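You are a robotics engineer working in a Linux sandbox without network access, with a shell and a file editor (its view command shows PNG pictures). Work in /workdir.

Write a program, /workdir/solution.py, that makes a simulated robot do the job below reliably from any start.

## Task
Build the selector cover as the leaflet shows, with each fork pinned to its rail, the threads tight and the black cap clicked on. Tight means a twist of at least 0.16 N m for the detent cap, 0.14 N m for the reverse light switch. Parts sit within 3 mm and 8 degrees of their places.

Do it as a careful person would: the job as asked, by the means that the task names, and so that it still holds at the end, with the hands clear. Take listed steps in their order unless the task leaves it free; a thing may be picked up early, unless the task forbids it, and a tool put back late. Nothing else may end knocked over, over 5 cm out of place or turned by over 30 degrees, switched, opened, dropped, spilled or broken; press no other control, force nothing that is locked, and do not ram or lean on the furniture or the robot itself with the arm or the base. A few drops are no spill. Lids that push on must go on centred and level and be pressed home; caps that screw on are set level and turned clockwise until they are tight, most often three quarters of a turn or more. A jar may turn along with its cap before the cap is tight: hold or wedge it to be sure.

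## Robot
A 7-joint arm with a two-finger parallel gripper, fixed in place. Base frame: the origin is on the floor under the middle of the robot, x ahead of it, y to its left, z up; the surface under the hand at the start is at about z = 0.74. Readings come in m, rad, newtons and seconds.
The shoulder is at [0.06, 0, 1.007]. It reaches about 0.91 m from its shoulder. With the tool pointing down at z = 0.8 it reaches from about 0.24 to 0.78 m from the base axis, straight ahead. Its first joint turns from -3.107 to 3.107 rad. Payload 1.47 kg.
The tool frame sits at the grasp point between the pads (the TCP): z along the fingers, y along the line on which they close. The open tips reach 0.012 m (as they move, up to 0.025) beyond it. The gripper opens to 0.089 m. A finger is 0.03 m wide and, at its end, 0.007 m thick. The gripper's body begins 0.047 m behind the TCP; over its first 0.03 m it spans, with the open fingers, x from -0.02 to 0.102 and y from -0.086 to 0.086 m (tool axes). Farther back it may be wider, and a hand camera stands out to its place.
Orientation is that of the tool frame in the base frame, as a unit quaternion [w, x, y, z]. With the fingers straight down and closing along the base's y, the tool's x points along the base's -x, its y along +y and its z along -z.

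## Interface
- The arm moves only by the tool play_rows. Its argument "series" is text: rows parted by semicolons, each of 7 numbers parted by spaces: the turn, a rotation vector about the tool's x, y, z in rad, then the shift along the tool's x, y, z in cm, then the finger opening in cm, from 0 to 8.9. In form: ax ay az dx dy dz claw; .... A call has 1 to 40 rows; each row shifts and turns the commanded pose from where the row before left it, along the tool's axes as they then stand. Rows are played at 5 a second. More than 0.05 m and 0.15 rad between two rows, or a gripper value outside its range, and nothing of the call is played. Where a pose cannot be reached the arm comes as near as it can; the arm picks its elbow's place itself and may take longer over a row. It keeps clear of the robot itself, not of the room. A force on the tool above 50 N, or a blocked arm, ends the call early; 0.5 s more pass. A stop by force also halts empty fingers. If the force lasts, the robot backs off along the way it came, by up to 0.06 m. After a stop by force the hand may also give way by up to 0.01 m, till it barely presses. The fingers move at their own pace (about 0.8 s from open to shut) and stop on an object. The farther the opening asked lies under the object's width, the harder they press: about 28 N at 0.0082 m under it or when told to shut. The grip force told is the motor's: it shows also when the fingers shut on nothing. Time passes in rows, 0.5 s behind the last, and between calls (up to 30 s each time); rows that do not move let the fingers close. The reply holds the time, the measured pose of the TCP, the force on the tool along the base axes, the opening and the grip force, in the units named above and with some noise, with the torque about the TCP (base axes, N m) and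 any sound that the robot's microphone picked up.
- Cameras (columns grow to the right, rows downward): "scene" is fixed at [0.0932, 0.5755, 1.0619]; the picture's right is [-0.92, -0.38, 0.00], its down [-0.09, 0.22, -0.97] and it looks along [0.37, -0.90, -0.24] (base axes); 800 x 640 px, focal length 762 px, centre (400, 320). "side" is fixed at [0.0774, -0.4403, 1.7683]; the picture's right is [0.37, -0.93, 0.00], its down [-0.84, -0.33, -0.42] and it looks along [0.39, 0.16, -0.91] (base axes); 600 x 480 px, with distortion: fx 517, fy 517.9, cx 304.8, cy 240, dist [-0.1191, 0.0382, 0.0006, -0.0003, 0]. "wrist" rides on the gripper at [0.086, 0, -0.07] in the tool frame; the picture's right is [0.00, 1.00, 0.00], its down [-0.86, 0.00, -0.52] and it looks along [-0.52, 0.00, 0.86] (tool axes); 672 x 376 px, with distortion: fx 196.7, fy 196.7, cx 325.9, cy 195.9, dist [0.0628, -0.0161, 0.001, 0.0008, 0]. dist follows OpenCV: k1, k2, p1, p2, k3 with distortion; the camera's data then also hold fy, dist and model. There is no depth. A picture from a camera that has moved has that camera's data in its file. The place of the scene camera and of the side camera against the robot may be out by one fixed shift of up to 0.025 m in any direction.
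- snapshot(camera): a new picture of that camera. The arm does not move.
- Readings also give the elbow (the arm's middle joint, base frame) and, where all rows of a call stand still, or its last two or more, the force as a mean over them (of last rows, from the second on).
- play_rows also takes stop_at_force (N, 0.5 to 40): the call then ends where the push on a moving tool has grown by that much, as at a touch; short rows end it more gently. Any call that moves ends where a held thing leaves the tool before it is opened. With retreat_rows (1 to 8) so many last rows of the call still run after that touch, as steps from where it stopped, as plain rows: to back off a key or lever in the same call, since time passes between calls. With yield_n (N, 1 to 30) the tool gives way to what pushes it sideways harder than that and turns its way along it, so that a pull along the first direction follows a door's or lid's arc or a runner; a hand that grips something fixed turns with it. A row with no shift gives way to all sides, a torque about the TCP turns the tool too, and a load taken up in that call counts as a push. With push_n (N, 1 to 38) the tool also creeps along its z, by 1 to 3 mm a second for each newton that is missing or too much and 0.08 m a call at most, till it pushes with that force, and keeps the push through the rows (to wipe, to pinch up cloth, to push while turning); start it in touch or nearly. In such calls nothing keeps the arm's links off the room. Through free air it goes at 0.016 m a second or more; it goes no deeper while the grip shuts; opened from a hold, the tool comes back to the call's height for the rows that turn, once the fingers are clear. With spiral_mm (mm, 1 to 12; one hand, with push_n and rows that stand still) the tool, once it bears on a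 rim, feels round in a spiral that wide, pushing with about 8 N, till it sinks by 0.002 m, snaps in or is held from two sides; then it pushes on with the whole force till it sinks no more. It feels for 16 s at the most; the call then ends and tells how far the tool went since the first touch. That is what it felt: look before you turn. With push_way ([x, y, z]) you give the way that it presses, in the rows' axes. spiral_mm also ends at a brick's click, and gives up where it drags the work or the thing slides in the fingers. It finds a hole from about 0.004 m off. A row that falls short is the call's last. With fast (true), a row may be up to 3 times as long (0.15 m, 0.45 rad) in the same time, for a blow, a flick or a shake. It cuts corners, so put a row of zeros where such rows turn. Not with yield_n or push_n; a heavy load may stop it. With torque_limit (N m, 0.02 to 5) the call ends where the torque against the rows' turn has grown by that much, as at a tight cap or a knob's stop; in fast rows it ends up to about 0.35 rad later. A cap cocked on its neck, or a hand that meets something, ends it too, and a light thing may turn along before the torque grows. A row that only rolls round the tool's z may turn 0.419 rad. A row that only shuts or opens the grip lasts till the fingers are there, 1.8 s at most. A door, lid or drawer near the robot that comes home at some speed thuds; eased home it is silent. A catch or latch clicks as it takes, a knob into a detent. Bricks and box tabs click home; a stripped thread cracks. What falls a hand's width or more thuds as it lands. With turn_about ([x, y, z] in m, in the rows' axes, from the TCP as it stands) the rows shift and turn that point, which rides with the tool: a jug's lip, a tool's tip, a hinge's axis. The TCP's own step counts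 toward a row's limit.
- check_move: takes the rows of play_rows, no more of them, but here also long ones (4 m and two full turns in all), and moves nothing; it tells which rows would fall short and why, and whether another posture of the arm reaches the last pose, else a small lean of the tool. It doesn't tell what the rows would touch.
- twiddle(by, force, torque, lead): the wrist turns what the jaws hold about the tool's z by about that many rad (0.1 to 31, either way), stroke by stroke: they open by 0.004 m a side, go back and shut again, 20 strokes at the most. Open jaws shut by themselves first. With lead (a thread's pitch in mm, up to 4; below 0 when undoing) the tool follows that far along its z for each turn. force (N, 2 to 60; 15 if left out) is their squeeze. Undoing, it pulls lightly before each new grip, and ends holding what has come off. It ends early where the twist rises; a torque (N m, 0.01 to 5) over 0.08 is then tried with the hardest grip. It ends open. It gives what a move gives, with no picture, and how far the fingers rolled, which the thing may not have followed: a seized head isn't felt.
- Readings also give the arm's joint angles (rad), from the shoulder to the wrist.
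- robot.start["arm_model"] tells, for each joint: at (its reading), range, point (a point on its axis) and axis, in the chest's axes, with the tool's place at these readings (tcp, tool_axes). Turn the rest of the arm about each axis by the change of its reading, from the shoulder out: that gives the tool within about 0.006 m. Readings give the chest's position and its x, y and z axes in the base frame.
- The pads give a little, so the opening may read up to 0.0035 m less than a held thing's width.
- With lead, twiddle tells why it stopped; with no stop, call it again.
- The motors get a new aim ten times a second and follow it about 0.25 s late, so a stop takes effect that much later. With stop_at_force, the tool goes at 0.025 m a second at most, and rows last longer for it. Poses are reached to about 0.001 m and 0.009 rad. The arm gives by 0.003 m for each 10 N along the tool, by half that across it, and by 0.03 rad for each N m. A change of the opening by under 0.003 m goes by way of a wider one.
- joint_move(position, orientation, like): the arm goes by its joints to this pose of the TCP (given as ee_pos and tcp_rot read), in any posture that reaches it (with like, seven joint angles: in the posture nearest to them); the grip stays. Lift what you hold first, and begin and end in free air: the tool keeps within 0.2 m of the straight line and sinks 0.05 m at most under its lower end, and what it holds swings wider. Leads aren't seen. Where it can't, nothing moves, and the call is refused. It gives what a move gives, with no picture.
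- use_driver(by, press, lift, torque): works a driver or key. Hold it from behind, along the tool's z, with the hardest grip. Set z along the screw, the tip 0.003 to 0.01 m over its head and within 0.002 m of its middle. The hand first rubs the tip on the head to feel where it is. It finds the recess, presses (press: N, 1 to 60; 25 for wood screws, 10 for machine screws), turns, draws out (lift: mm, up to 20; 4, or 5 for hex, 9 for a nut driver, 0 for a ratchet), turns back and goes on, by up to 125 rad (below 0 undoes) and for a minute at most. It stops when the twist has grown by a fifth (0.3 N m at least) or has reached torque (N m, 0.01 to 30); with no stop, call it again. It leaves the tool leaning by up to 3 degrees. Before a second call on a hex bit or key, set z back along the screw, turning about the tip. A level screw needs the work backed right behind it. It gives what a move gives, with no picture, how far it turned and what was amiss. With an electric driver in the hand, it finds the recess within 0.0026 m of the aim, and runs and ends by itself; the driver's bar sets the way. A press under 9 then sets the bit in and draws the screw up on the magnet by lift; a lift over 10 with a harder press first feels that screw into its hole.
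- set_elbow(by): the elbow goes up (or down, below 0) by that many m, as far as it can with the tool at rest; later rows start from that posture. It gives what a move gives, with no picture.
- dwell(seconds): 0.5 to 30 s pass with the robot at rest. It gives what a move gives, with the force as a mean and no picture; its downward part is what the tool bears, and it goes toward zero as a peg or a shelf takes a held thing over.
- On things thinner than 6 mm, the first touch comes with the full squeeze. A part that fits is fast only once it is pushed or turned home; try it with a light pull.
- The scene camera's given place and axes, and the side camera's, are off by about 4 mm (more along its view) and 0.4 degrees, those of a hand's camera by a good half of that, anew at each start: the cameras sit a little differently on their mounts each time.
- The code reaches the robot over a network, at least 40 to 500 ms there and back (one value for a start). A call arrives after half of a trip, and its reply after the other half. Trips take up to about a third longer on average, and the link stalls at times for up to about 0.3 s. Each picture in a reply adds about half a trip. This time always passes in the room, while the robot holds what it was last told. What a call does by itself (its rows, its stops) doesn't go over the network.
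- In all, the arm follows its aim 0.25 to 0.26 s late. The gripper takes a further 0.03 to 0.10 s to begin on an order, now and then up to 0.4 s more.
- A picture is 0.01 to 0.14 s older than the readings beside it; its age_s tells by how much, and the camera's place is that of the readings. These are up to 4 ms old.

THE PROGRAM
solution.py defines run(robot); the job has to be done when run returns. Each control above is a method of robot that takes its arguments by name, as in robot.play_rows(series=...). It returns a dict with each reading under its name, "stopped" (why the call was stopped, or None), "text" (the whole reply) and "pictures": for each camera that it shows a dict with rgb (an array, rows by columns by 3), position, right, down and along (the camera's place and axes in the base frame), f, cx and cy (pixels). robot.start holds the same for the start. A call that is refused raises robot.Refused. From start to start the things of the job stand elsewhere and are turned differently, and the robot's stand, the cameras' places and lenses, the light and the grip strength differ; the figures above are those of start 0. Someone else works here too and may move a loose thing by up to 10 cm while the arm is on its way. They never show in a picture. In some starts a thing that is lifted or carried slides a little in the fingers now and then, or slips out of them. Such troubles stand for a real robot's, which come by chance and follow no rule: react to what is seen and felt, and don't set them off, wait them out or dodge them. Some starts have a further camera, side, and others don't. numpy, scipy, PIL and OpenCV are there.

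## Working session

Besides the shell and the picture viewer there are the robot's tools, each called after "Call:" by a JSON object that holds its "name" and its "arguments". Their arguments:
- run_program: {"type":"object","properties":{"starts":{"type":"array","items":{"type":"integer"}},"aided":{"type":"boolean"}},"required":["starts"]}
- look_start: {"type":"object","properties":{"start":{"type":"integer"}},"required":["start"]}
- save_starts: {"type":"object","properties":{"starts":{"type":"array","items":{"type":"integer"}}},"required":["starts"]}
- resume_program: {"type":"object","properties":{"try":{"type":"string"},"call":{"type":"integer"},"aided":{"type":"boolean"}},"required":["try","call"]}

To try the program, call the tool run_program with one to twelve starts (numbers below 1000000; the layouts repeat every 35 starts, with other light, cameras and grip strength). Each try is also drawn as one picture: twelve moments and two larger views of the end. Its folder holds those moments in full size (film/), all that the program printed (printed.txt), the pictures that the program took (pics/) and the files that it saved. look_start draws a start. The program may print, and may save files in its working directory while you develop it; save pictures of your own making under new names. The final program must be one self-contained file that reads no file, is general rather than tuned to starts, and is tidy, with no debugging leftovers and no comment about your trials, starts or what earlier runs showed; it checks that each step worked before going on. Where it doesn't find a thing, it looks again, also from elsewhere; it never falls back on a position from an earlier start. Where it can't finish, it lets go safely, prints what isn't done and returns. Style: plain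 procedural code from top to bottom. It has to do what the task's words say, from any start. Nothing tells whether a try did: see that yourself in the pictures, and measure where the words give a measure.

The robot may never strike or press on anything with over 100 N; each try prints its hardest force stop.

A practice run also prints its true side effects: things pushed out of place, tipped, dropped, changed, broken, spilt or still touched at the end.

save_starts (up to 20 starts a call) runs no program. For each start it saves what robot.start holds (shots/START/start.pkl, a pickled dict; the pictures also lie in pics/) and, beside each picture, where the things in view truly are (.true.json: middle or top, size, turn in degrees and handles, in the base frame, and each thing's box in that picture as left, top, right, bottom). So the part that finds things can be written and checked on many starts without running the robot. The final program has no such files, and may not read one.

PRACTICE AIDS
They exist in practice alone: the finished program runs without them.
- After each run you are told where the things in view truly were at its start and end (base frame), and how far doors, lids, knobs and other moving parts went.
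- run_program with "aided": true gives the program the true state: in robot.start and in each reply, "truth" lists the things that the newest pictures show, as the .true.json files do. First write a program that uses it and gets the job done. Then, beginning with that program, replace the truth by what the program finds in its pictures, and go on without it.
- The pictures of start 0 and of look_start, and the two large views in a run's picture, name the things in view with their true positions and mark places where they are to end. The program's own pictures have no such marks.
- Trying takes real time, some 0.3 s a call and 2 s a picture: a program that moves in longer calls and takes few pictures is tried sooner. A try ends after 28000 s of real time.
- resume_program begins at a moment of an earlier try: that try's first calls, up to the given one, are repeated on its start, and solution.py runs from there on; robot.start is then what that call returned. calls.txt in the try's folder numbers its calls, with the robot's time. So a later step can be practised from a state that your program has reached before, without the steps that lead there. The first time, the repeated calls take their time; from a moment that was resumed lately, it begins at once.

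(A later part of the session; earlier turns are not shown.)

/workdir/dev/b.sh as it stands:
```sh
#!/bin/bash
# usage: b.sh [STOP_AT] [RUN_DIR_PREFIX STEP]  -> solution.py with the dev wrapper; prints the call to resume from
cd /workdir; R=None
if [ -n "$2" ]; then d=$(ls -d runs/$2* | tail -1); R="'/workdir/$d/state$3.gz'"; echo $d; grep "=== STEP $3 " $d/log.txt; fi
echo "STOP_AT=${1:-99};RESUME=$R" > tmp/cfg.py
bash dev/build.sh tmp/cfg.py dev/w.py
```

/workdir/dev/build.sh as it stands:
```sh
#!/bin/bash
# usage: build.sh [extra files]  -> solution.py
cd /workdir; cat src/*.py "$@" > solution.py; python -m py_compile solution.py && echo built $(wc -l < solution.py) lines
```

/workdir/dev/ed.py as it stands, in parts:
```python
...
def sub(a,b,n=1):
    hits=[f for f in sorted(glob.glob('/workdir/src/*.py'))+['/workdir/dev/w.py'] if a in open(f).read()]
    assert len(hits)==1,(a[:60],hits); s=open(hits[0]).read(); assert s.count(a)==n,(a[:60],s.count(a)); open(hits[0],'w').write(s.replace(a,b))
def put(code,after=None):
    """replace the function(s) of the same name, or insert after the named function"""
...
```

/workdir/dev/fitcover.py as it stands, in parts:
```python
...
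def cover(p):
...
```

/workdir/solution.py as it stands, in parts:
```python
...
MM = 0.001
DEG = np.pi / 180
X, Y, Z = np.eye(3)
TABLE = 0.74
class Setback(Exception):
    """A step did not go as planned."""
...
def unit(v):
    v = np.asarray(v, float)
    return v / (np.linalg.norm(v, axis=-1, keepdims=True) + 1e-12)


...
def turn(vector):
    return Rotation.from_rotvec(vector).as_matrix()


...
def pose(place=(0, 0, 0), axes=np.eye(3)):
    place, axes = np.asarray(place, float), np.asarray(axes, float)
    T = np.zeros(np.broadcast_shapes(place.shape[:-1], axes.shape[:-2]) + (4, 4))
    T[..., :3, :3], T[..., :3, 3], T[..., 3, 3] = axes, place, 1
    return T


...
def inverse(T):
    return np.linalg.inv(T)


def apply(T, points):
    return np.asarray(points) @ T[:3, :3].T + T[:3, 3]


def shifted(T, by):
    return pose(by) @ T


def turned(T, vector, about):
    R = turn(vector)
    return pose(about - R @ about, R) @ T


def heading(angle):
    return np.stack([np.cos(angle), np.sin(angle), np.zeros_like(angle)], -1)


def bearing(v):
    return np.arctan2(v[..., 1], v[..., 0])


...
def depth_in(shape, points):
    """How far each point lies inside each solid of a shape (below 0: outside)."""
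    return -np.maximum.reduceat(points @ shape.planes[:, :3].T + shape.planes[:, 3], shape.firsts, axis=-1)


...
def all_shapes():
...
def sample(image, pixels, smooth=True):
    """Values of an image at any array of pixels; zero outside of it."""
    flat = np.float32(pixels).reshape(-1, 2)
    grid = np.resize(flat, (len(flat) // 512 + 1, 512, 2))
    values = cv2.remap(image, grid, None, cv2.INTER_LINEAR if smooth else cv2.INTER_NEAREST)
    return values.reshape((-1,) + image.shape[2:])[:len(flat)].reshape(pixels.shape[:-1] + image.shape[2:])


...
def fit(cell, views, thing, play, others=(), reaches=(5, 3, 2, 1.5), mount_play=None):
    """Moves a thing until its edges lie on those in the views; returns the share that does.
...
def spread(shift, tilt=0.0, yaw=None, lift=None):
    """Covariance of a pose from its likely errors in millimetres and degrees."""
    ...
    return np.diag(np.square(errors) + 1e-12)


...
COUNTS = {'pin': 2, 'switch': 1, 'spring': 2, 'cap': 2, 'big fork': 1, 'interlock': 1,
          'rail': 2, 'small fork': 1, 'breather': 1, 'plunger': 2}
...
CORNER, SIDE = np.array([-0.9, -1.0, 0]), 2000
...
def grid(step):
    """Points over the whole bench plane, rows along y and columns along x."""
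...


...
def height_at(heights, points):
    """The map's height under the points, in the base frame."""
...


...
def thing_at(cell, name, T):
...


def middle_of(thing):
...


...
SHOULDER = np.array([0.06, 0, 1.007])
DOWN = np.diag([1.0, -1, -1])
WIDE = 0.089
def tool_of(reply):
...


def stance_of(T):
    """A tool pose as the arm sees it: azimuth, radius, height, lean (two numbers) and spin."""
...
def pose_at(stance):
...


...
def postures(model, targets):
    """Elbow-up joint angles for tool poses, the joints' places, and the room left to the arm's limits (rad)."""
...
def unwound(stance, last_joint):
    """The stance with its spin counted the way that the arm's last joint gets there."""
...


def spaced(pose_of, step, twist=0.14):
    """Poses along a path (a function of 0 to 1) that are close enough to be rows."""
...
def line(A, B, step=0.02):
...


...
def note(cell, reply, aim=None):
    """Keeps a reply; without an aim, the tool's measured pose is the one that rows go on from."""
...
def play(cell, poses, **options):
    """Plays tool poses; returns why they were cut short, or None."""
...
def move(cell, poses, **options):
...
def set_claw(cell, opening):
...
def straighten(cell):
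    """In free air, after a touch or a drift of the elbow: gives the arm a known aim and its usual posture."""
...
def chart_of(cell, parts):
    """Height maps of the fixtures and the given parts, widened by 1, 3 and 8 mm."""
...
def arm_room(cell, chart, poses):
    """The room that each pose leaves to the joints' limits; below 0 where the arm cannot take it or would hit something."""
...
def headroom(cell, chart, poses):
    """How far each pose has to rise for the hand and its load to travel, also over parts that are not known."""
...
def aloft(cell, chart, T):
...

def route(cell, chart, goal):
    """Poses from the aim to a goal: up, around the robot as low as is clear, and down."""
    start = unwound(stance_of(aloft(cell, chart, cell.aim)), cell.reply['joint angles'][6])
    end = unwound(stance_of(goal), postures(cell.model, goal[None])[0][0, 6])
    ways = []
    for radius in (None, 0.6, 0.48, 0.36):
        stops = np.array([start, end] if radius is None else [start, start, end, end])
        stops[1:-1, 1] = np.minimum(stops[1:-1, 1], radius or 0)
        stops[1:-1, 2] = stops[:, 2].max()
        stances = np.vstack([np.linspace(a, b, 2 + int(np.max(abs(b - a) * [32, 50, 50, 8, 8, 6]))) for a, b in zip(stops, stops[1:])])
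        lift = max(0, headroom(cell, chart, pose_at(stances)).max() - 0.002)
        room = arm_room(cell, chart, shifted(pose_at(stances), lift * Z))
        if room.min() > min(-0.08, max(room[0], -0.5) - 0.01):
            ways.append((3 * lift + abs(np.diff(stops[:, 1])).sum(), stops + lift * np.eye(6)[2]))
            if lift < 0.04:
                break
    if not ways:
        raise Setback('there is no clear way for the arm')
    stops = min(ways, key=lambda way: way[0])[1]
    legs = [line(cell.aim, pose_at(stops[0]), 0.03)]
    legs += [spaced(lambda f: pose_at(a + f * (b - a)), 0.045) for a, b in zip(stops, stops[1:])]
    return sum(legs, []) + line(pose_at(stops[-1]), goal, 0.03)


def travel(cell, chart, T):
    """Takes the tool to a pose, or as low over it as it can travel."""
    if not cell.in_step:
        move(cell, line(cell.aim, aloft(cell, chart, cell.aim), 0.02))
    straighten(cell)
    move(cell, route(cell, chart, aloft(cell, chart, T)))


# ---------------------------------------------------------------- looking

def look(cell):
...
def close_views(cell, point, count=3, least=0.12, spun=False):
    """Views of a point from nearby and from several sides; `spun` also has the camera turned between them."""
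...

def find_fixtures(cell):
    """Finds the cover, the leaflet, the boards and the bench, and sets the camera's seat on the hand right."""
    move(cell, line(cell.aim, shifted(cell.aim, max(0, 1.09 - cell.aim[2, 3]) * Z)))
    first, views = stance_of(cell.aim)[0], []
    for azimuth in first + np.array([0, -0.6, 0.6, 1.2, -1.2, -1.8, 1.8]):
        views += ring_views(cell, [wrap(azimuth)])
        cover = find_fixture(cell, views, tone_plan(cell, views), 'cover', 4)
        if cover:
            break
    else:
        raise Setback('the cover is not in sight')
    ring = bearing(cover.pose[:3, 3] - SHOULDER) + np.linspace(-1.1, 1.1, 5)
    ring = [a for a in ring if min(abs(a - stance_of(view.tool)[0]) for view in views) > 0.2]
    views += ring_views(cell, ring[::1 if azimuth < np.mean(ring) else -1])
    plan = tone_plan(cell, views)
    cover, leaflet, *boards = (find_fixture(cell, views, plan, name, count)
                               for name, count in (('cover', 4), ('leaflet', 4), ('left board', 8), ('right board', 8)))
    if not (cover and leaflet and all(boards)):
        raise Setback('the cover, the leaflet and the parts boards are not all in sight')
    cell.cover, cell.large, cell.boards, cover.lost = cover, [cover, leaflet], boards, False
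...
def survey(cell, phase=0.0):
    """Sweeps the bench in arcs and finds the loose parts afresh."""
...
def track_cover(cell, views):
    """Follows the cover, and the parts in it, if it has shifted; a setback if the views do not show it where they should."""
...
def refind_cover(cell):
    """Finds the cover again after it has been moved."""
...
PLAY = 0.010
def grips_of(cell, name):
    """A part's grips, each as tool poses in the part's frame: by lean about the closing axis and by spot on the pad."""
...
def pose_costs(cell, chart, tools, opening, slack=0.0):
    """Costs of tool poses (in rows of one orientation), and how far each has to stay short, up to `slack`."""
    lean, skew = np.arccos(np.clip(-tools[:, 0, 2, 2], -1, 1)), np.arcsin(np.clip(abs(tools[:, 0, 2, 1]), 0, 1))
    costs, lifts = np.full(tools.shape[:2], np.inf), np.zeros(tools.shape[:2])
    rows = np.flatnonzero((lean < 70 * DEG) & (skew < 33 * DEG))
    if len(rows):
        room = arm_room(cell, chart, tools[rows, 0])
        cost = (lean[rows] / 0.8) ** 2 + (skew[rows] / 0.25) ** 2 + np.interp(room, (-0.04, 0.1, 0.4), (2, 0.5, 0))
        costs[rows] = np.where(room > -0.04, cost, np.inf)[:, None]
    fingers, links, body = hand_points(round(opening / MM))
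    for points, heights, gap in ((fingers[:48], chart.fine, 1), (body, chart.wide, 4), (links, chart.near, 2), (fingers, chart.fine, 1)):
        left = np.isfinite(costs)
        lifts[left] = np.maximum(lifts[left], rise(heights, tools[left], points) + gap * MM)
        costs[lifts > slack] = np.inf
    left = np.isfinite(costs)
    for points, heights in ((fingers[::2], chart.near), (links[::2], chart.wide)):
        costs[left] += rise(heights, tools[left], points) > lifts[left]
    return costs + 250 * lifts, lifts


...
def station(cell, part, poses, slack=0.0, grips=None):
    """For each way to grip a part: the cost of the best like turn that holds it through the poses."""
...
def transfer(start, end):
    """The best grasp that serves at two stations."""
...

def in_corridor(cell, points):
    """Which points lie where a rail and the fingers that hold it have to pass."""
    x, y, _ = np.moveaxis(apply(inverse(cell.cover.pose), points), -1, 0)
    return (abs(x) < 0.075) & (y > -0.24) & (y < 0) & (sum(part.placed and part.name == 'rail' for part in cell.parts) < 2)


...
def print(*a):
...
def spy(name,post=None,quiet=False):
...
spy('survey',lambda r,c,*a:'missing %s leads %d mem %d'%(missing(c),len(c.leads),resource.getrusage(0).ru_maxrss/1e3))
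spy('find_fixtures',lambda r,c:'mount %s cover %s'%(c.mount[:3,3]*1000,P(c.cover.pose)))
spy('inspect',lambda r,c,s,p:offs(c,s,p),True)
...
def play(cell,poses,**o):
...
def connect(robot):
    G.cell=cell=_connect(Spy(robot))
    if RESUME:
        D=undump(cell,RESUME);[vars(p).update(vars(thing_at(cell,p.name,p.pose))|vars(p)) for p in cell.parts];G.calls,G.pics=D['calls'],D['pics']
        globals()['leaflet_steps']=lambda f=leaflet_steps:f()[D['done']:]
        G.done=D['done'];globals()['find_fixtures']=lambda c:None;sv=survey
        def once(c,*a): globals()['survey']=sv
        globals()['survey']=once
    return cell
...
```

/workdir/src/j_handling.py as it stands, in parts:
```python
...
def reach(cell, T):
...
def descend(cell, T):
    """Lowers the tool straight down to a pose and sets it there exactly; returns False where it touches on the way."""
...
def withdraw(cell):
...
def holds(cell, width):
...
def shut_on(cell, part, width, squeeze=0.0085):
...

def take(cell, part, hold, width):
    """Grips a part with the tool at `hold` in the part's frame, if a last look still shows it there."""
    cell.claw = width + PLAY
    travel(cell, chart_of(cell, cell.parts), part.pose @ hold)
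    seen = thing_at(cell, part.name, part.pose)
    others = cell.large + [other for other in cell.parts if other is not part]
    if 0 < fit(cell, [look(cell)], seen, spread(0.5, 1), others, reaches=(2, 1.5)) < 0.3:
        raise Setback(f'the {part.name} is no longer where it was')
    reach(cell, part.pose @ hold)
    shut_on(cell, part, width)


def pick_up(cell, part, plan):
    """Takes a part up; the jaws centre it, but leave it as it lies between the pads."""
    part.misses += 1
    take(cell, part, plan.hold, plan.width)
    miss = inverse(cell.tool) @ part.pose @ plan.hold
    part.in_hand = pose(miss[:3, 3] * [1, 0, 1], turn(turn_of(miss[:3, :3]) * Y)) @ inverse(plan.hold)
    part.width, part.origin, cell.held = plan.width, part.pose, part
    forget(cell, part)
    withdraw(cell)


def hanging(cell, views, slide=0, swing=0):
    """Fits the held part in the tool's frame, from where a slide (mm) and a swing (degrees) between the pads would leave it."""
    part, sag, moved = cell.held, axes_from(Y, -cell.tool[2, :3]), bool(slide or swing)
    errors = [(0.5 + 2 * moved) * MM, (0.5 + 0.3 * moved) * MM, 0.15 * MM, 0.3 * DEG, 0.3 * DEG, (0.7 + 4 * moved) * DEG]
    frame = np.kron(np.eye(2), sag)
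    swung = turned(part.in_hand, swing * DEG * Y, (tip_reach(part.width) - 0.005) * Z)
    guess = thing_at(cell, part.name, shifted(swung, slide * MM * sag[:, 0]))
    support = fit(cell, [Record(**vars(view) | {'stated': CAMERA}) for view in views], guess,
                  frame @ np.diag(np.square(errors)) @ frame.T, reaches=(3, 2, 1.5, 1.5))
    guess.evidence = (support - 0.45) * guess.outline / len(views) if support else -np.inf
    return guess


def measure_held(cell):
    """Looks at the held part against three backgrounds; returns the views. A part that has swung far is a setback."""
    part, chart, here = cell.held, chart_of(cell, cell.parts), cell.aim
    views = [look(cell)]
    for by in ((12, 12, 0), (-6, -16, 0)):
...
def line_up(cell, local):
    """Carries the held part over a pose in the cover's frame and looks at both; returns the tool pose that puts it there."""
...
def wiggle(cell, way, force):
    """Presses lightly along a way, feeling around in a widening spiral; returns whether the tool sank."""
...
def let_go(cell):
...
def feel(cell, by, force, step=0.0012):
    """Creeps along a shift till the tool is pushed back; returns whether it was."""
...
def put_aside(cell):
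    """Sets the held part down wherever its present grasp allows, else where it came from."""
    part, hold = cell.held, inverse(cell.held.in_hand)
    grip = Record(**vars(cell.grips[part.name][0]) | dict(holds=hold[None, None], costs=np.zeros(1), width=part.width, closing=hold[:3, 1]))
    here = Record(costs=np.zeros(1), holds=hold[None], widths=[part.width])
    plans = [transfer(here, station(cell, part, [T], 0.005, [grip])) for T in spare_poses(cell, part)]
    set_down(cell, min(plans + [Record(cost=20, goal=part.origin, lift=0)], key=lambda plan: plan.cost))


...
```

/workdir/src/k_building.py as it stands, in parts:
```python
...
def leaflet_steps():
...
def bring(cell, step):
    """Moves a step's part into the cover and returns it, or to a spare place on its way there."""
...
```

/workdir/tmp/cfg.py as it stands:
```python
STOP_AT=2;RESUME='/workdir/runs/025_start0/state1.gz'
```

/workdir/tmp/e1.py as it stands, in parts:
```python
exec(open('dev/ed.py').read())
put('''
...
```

```bash
cd /workdir; cat > tmp/e2.py <<'E'
exec(open('dev/ed.py').read())
put('''
def route(cell, chart, goal):
    """Poses from the aim to a goal: in toward the robot if need be, around it and out again, each leg as low as is clear."""
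    start = unwound(stance_of(aloft(cell, chart, cell.aim)), cell.reply['joint angles'][6])
    end = unwound(stance_of(goal), postures(cell.model, goal[None])[0][0, 6])
    ways = []
    for radius in (None, 0.68, 0.6, 0.48, 0.36):
        stops = np.array([start, end] if radius is None else [start, start, end, end])
        stops[1:-1, 1] = np.minimum(stops[1:-1, 1], radius or 0)
        legs = [np.linspace(a, b, 2 + int(np.max(abs(b - a) * [32, 50, 50, 8, 8, 6]))) for a, b in zip(stops, stops[1:])]
        for leg in legs:
            leg[:, 2] += max(0, headroom(cell, chart, pose_at(leg)).max() - 0.002)
        room = arm_room(cell, chart, pose_at(np.vstack(legs)))
        if room.min() > min(-0.08, max(room[0], -0.5) - 0.01):
            corners = np.vstack([leg[[0, -1]] for leg in legs])
            lift = corners[:, 2].max() - stops[:, 2].max()
            ways.append((3 * lift + abs(np.diff(stops[:, 1])).sum(), corners))
            if lift < 0.04:
                break
    if not ways:
        raise Setback('there is no clear way for the arm')
    corners = min(ways, key=lambda way: way[0])[1]
    legs = [spaced(lambda f: pose_at(a + f * (b - a)), 0.045) for a, b in zip(corners, corners[1:]) if abs(b - a).max() > 1e-4]
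    return line(cell.aim, pose_at(corners[0]), 0.03) + sum(legs, []) + line(pose_at(corners[-1]), goal, 0.03)


def travel(cell, chart, T):
    """Takes the tool to a pose, or as low over it as it can travel."""
    cell.target = T
    if not cell.in_step:
        move(cell, line(cell.aim, aloft(cell, chart, cell.aim), 0.02))
    straighten(cell)
    move(cell, route(cell, chart, aloft(cell, chart, T)))
''')
sub('''        room = arm_room(cell, chart, tools[rows, 0])
        cost = (lean[rows] / 0.8) ** 2 + (skew[rows] / 0.25) ** 2 + np.interp(room, (-0.04, 0.1, 0.4), (2, 0.5, 0))
''','''        room = arm_room(cell, chart, np.vstack([tools[rows, 0], shifted(tools[rows, 0], 0.06 * Z)])).reshape(2, -1).min(0)
        cost = (lean[rows] / 0.8) ** 2 + (skew[rows] / 0.25) ** 2 + np.interp(room, (-0.04, 0.1, 0.4), (2, 0.5, 0))
        for failed in cell.shunned:
            cost += 6 * np.exp(-np.sum(((tools[rows, 0] - failed) / [0.4, 0.4, 0.4, 0.04]) ** 2, (1, 2)))
''')
put('''
def take(cell, part, hold, width):
    """Grips a part with the tool at `hold` in the part's frame; the first time, only if a last look still shows it there."""
    cell.claw, part.misses = width + PLAY, part.misses + 1
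    travel(cell, chart_of(cell, cell.parts), part.pose @ hold)
    seen = thing_at(cell, part.name, part.pose)
    others = cell.large + [other for other in cell.parts if other is not part]
    if part.misses == 1 and 0 < fit(cell, [look(cell)], seen, spread(0.5, 1), others, reaches=(2, 1.5)) < 0.3:
        raise Setback(f'the {part.name} is no longer where it was')
    reach(cell, part.pose @ hold)
    shut_on(cell, part, width)
    part.misses = 0


def put_aside(cell):
    """Sets the held part down in a way that it can rest, if its grasp allows that, else just as it hangs."""
    part, hold = cell.held, inverse(cell.held.in_hand)
    grip = Record(**vars(cell.grips[part.name][0]) | dict(holds=hold[None, None], costs=np.zeros(1), width=part.width, closing=hold[:3, 1]))
    grip.closing = unit(np.cross(grip.axis, np.cross(grip.closing, grip.axis)))
    here, spares = Record(costs=np.zeros(1), holds=hold[None], widths=[part.width]), spare_poses(cell, part)
    plans = [transfer(here, station(cell, part, [T], 0.005, [grip])) for T in spares]
    spot = clear_spots(cell, part)[0][0]
    tool = pose(spot + 0.027 * Z, turn(bearing(spot - SHOULDER) * Z) @ DOWN)
    hangs = shifted(tool @ part.in_hand, max(0, spot[2] - apply(tool @ part.in_hand, part.shape.corners)[:, 2].min()) * Z)
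    set_down(cell, min(plans + [Record(cost=20, goal=hangs, lift=0)], key=lambda plan: plan.cost))


def recover(cell):
    """After a setback: frees the hand and lifts it clear, and shuns the pose that it was sent to."""
    cell.shunned.append(cell.target)
    if cell.held and not holds(cell, cell.held.width):
        part, cell.held = cell.held, None
        part.pose = shifted(cell.tool @ part.in_hand, (TABLE + 0.01 - middle_of(thing_at(cell, part.name, cell.tool @ part.in_hand))[2]) * Z)
        cell.parts.append(part)
    if not cell.held:
        set_claw(cell, max(cell.claw, cell.reply['grip_width'] + PLAY))
    withdraw(cell)
    if cell.cover.lost:
        refind_cover(cell)
    if cell.held:
        put_aside(cell)
''')
sub('''    part.misses += 1
    take(cell, part, plan.hold, plan.width)
    miss =''','''    take(cell, part, plan.hold, plan.width)
    miss =''')
sub("part.width, part.origin, cell.held = plan.width, part.pose, part","part.width, cell.held = plan.width, part")
put('''
def clear_spots(cell, part):
    """The three clearest spots within easy reach, and a map in cells of 5 mm of the room around each point."""
    points = grid(5)
    unknown = [thing_at(cell, 'cap', pose(lead.point)) for lead in cell.leads]
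    chart = chart_of(cell, [other for other in cell.parts if other is not part] + unknown)
    heights, (along, depth, _) = height_at(chart.near, points), np.moveaxis(apply(inverse(cell.bench), points), -1, 0)
    free = (abs(along) < 0.5) & (depth > 0.02) & (depth < 0.45) & ~in_corridor(cell, points)
    clearance = 0.005 * sum(cv2.distanceTransform(np.uint8(free & (abs(heights - level) < MM)), cv2.DIST_L2, 5) for level in (TABLE, TABLE + 0.01))
    merit = np.minimum(clearance, 0.05) - 0.15 * np.maximum(abs(np.linalg.norm((points - SHOULDER)[..., :2], axis=-1) - 0.48), 0.08)
    spots = []
    for _ in range(3):
        k = np.unravel_index(merit.argmax(), merit.shape)
        spots.append(points[k] + (heights[k] - TABLE) * Z)
        merit[np.linalg.norm(points - spots[-1], axis=-1) < 0.12] = -1
    return spots, clearance


def spare_poses(cell, part):
    """Poses in which a part can be set down for a while: on the clearest spots, and in the boards' sockets."""
    stands = [] if part.name in ('pin', 'plunger', 'rail', 'interlock') else [np.eye(3)]
    lies = [] if part.name in ('big fork', 'small fork', 'switch') else [turn((-1 if part.name == 'rail' else 90) * DEG * X)]
    poses, (spots, clearance) = [], clear_spots(cell, part)
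    for spot in spots:
        for rest in stands + lies:
            for yaw in np.arange(0, 360, 360 if rest[2, 2] == 1 and 'fork' not in part.name else 60) * DEG:
                R = turn((bearing(spot - SHOULDER) + np.pi / 2 + yaw) * Z) @ rest
                T = pose(spot - (R @ part.shape.middle) * [1, 1, 0] - (part.shape.corners @ R[2]).min() * Z, R)
                if sample(clearance, (apply(T, part.shape.edges[::9, 0]) - CORNER)[:, :2] / 0.005 - 0.5).min() > 0.008:
                    poses.append(T)
    for board, s in zip(cell.boards, (1, -1)):
        if part.name in ('pin', 'plunger'):
            T = board.pose @ pose(np.array([s * (85 if part.name == 'pin' else 25), -15, 10]) * MM)
            crowded = any(depth_in(other.shape, apply(inverse(other.pose) @ T, 0.015 * Z[None])).max() > -0.015
                          for other in cell.parts if other is not part)
            if not crowded and not in_corridor(cell, T[:3, 3]):
                poses.append(T)
    return poses
''',after='in_corridor')
put('''
def sink(cell, T, depth, lift, leeway):
    """Lowers the held part into a hole, feeling around where it is held up; returns whether it got to `lift` over the pose."""
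    reach(cell, shifted(T, (depth + 0.004) * Z))
    for _ in range(3):
        feel(cell, (T[2, 3] + (lift if lift > 0.0005 else -0.002) - cell.tool[2, 3]) * Z, 3.5, 0.001)
        if cell.tool[2, 3] - T[2, 3] < lift + leeway:
            return True
        if not wiggle(cell, -Z, 3):
            break
    return False


def set_down(cell, plan):
    """Puts the held part on a spare place, and lets go where it is felt to bear."""
    part = cell.held
    travel(cell, chart_of(cell, cell.parts), plan.goal @ inverse(part.in_hand))
    measure_held(cell)
    T = plan.goal @ inverse(part.in_hand)
    if in_socket(part, plan.goal) and len(cell.shunned) < 4:
        if not sink(cell, T, 0.016, plan.lift, 0.004):
            raise Setback(f'the {part.name} does not go into its socket')
    elif descend(cell, shifted(T, (plan.lift + 0.006) * Z)):
        feel(cell, -0.009 * Z, 2.5)
    let_go(cell)


def lower_in(cell, step, plan):
    local = inverse(cell.cover.pose) @ plan.goal
    for _ in range(3):
        if sink(cell, line_up(cell, local), step.depth, plan.lift, step.leeway):
            return let_go(cell)
    raise Setback(f'the {step.name} does not go into its seat')
''',after='wiggle')
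sub("if in_socket(part, plan.goal) and len(cell.shunned) < 4:","if plan.end and plan.end.slack > 0.002 and in_socket(part, plan.goal):")
sub("if plan.end and plan.end.slack > 0.002 and in_socket(part, plan.goal):","if plan.end and in_socket(part, plan.goal):")
sub("Record(cost=20, goal=hangs, lift=0)","Record(cost=12, goal=hangs, lift=0, end=None)")
put('''
def in_socket(part, T):
    return part.name in ('pin', 'plunger') and T[2, 2] > 0.9


def spare_stations(cell, part):
    return [station(cell, part, [T], 0.005 if in_socket(part, T) else 0.001) for T in spare_poses(cell, part)]
''',after='spare_poses')
put('''
def stances_in(step, part, seat, wide):
    """Poses in which a part that was put in may stand; `wide` adds the unlikely ones."""
    if step.name == 'rail':
        return [part.pose @ pose(y * MM * Y, turn(roll * Y)) for y in range(-48 if wide else -4, 9, 4) for roll in (0, np.pi / 2)]
    highs = np.arange(0, (step.depth if wide else part.pose[2, 3] - seat[2, 3]) + 0.004, 0.0025)
    poses = [pose(seat[:3, 3] + high * Z, part.pose[:3, :3]) for high in highs]
    leans = [lean * DEG * heading(way * DEG) for lean in (12, 28) for way in np.arange(0, 360, 60)] * wide
    return poses + [turned(T, lean, T[:3, 3]) for T in poses[::2] for lean in leans]


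def inspect(cell, step, part):
    """Finds how a part that was put in stands in the cover; a setback if it is not in line with its seat."""
    others, axis = cell.large + [other for other in cell.parts if other is not part], 1 if step.name == 'rail' else 2
    for wide in (False, True):
        views = close_views(cell, part.pose[:3, 3] if step.name == 'rail' else middle_of(part), 2 + 2 * wide)
        track_cover(cell, views)
        seat = cell.cover.pose @ step.seat
        guesses = [thing_at(cell, part.name, T) for T in [part.pose] + stances_in(step, part, seat, wide)]
        supports = [fit(cell, views, guess, spread(1.5, 3), others, reaches=(3, 2, 1.5, 1.5)) for guess in guesses]
        found = guesses[np.argmax(supports)].pose
        off = inverse(seat) @ found
        aside = np.delete(apply(off, part.shape.middle) - part.shape.middle, axis)
        if max(supports) > 0.4 and np.linalg.norm(aside) < 0.0025 and off[axis, axis] > np.cos(7 * DEG):
            part.pose = found
            return seat
    part.pose, part.placed = found, False
    raise Setback(f'the {part.name} is not in line with its seat')


def carry_out(cell, step):
    """Works at one step of the leaflet till it is seen to be done."""
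    part, cell.shunned = None, []
    for _ in range(30):
        try:
            if cell.upset:
                recover(cell)
            cell.upset = False
            if not (part and part.placed):
                part = bring(cell, step)
            if part and step.finish(cell, step, part, inspect(cell, step, part)):
                return
        except Setback as setback:
            print(f'{step.name}: {setback}')
            cell.upset = True
            if len(cell.shunned) > 8:
                break
    raise Setback(f'the {step.name} could not be fitted')


def get_bearings(cell):
    for phase in (0, 0.27, -0.27):
        try:
            return find_fixtures(cell, phase)
        except Setback as setback:
            print(f'Looking again: {setback}')
    raise Setback('the cover and the things around it could not be found')


def stand_clear(cell):
    """Sets down what is still in the hand, and lifts the hand."""
    for _ in range(4):
        try:
            if cell.held or cell.upset:
                recover(cell)
            break
        except Setback as setback:
            print(f'Letting go: {setback}')
    play(cell, line(cell.aim, shifted(cell.aim, 0.05 * Z)))


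def connect(robot):
    cell = Record(robot=robot, model=robot.start['arm_model'], shapes=all_shapes(), mount=np.eye(4), claw=WIDE, in_step=True, held=None,
                  clicks=0, upset=False, shunned=[], parts=[], leads=[], boards=[], large=[], clutter=np.uint16(0))
    cell.grips = {name: grips_of(cell, name) for name in COUNTS}
    note(cell, robot.start, tool_of(robot.start))
    return cell


def run(robot):
    cell, steps = connect(robot), leaflet_steps()
    try:
        get_bearings(cell)
        survey(cell)
        while steps:
            carry_out(cell, steps[0])
            steps.pop(0)
    except Setback as setback:
        print(f'Stopped: {setback}. Not done: {", ".join(step.name for step in steps)}.')
    stand_clear(cell)
''',after='bring')
sub('def find_fixtures(cell):','def find_fixtures(cell, phase):')
sub("    first, views = stance_of(cell.aim)[0], []","    first, views, cell.large, cell.boards = stance_of(tool_of(cell.robot.start))[0] + phase, [], [], []")
sub("+ np.linspace(-1.1, 1.1, 5)","+ phase + np.linspace(-1.1, 1.1, 5)")
sub("spy('find_fixtures',lambda r,c:","spy('find_fixtures',lambda r,c,*a:")
sub("globals()['find_fixtures']=lambda c:None","globals()['find_fixtures']=lambda *c:None")
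sub("WIG=15","WIG=1")
E
python tmp/e2.py; grep -n "^def " src/j_handling.py src/k_building.py | cut -d: -f3 | cut -c5-30 | tr '\n' ' '; python -m pyflakes --version 2>/dev/null; bash dev/b.sh; python -c "import ast;ast.parse(open('solution.py').read())"
```

```text
reach(cell, T) descend(cell, T) withdraw(cell) holds(cell, width) shut_on(cell, part, width, take(cell, part, hold, wid pick_up(cell, part, plan) hanging(cell, views, slide measure_held(cell) line_up(cell, local) wiggle(cell, way, force) sink(cell, T, depth, lift, let_go(cell) feel(cell, by, force, step work_in(cell, way, force) set_down(cell, plan) put_aside(cell) search_offsets(first, seco lower_in(cell, step, plan) poke(cell, part, spot, way recover(cell) clear_corridor(cell, seat) slide_in(cell, step, plan) roll_of(part, seat) home_rail(cell, step, part stroke_of(cell, part, low) twist(cell, axis, angle, s torque_about(cell, axis) tighten(cell, axis, angle, screw_down(cell, step, par press_home(cell, step, par step_of(name, place, depth leaflet_steps() goals_of(cell, step, part) bring(cell, step) stances_in(step, part, sea inspect(cell, step, part) carry_out(cell, step) get_bearings(cell) stand_clear(cell) connect(robot) run(robot) built 2097 lines
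```

```bash
cd /workdir; python - <<'E'
exec(open('dev/ed.py').read())
sub("        if part.name in ('pin', 'plunger'):\n            T = board","        if part.name in ('pin', 'plunger') and len(cell.shunned) < 4:\n            T = board")
E
bash dev/b.sh
```

```text
built 2097 lines
```

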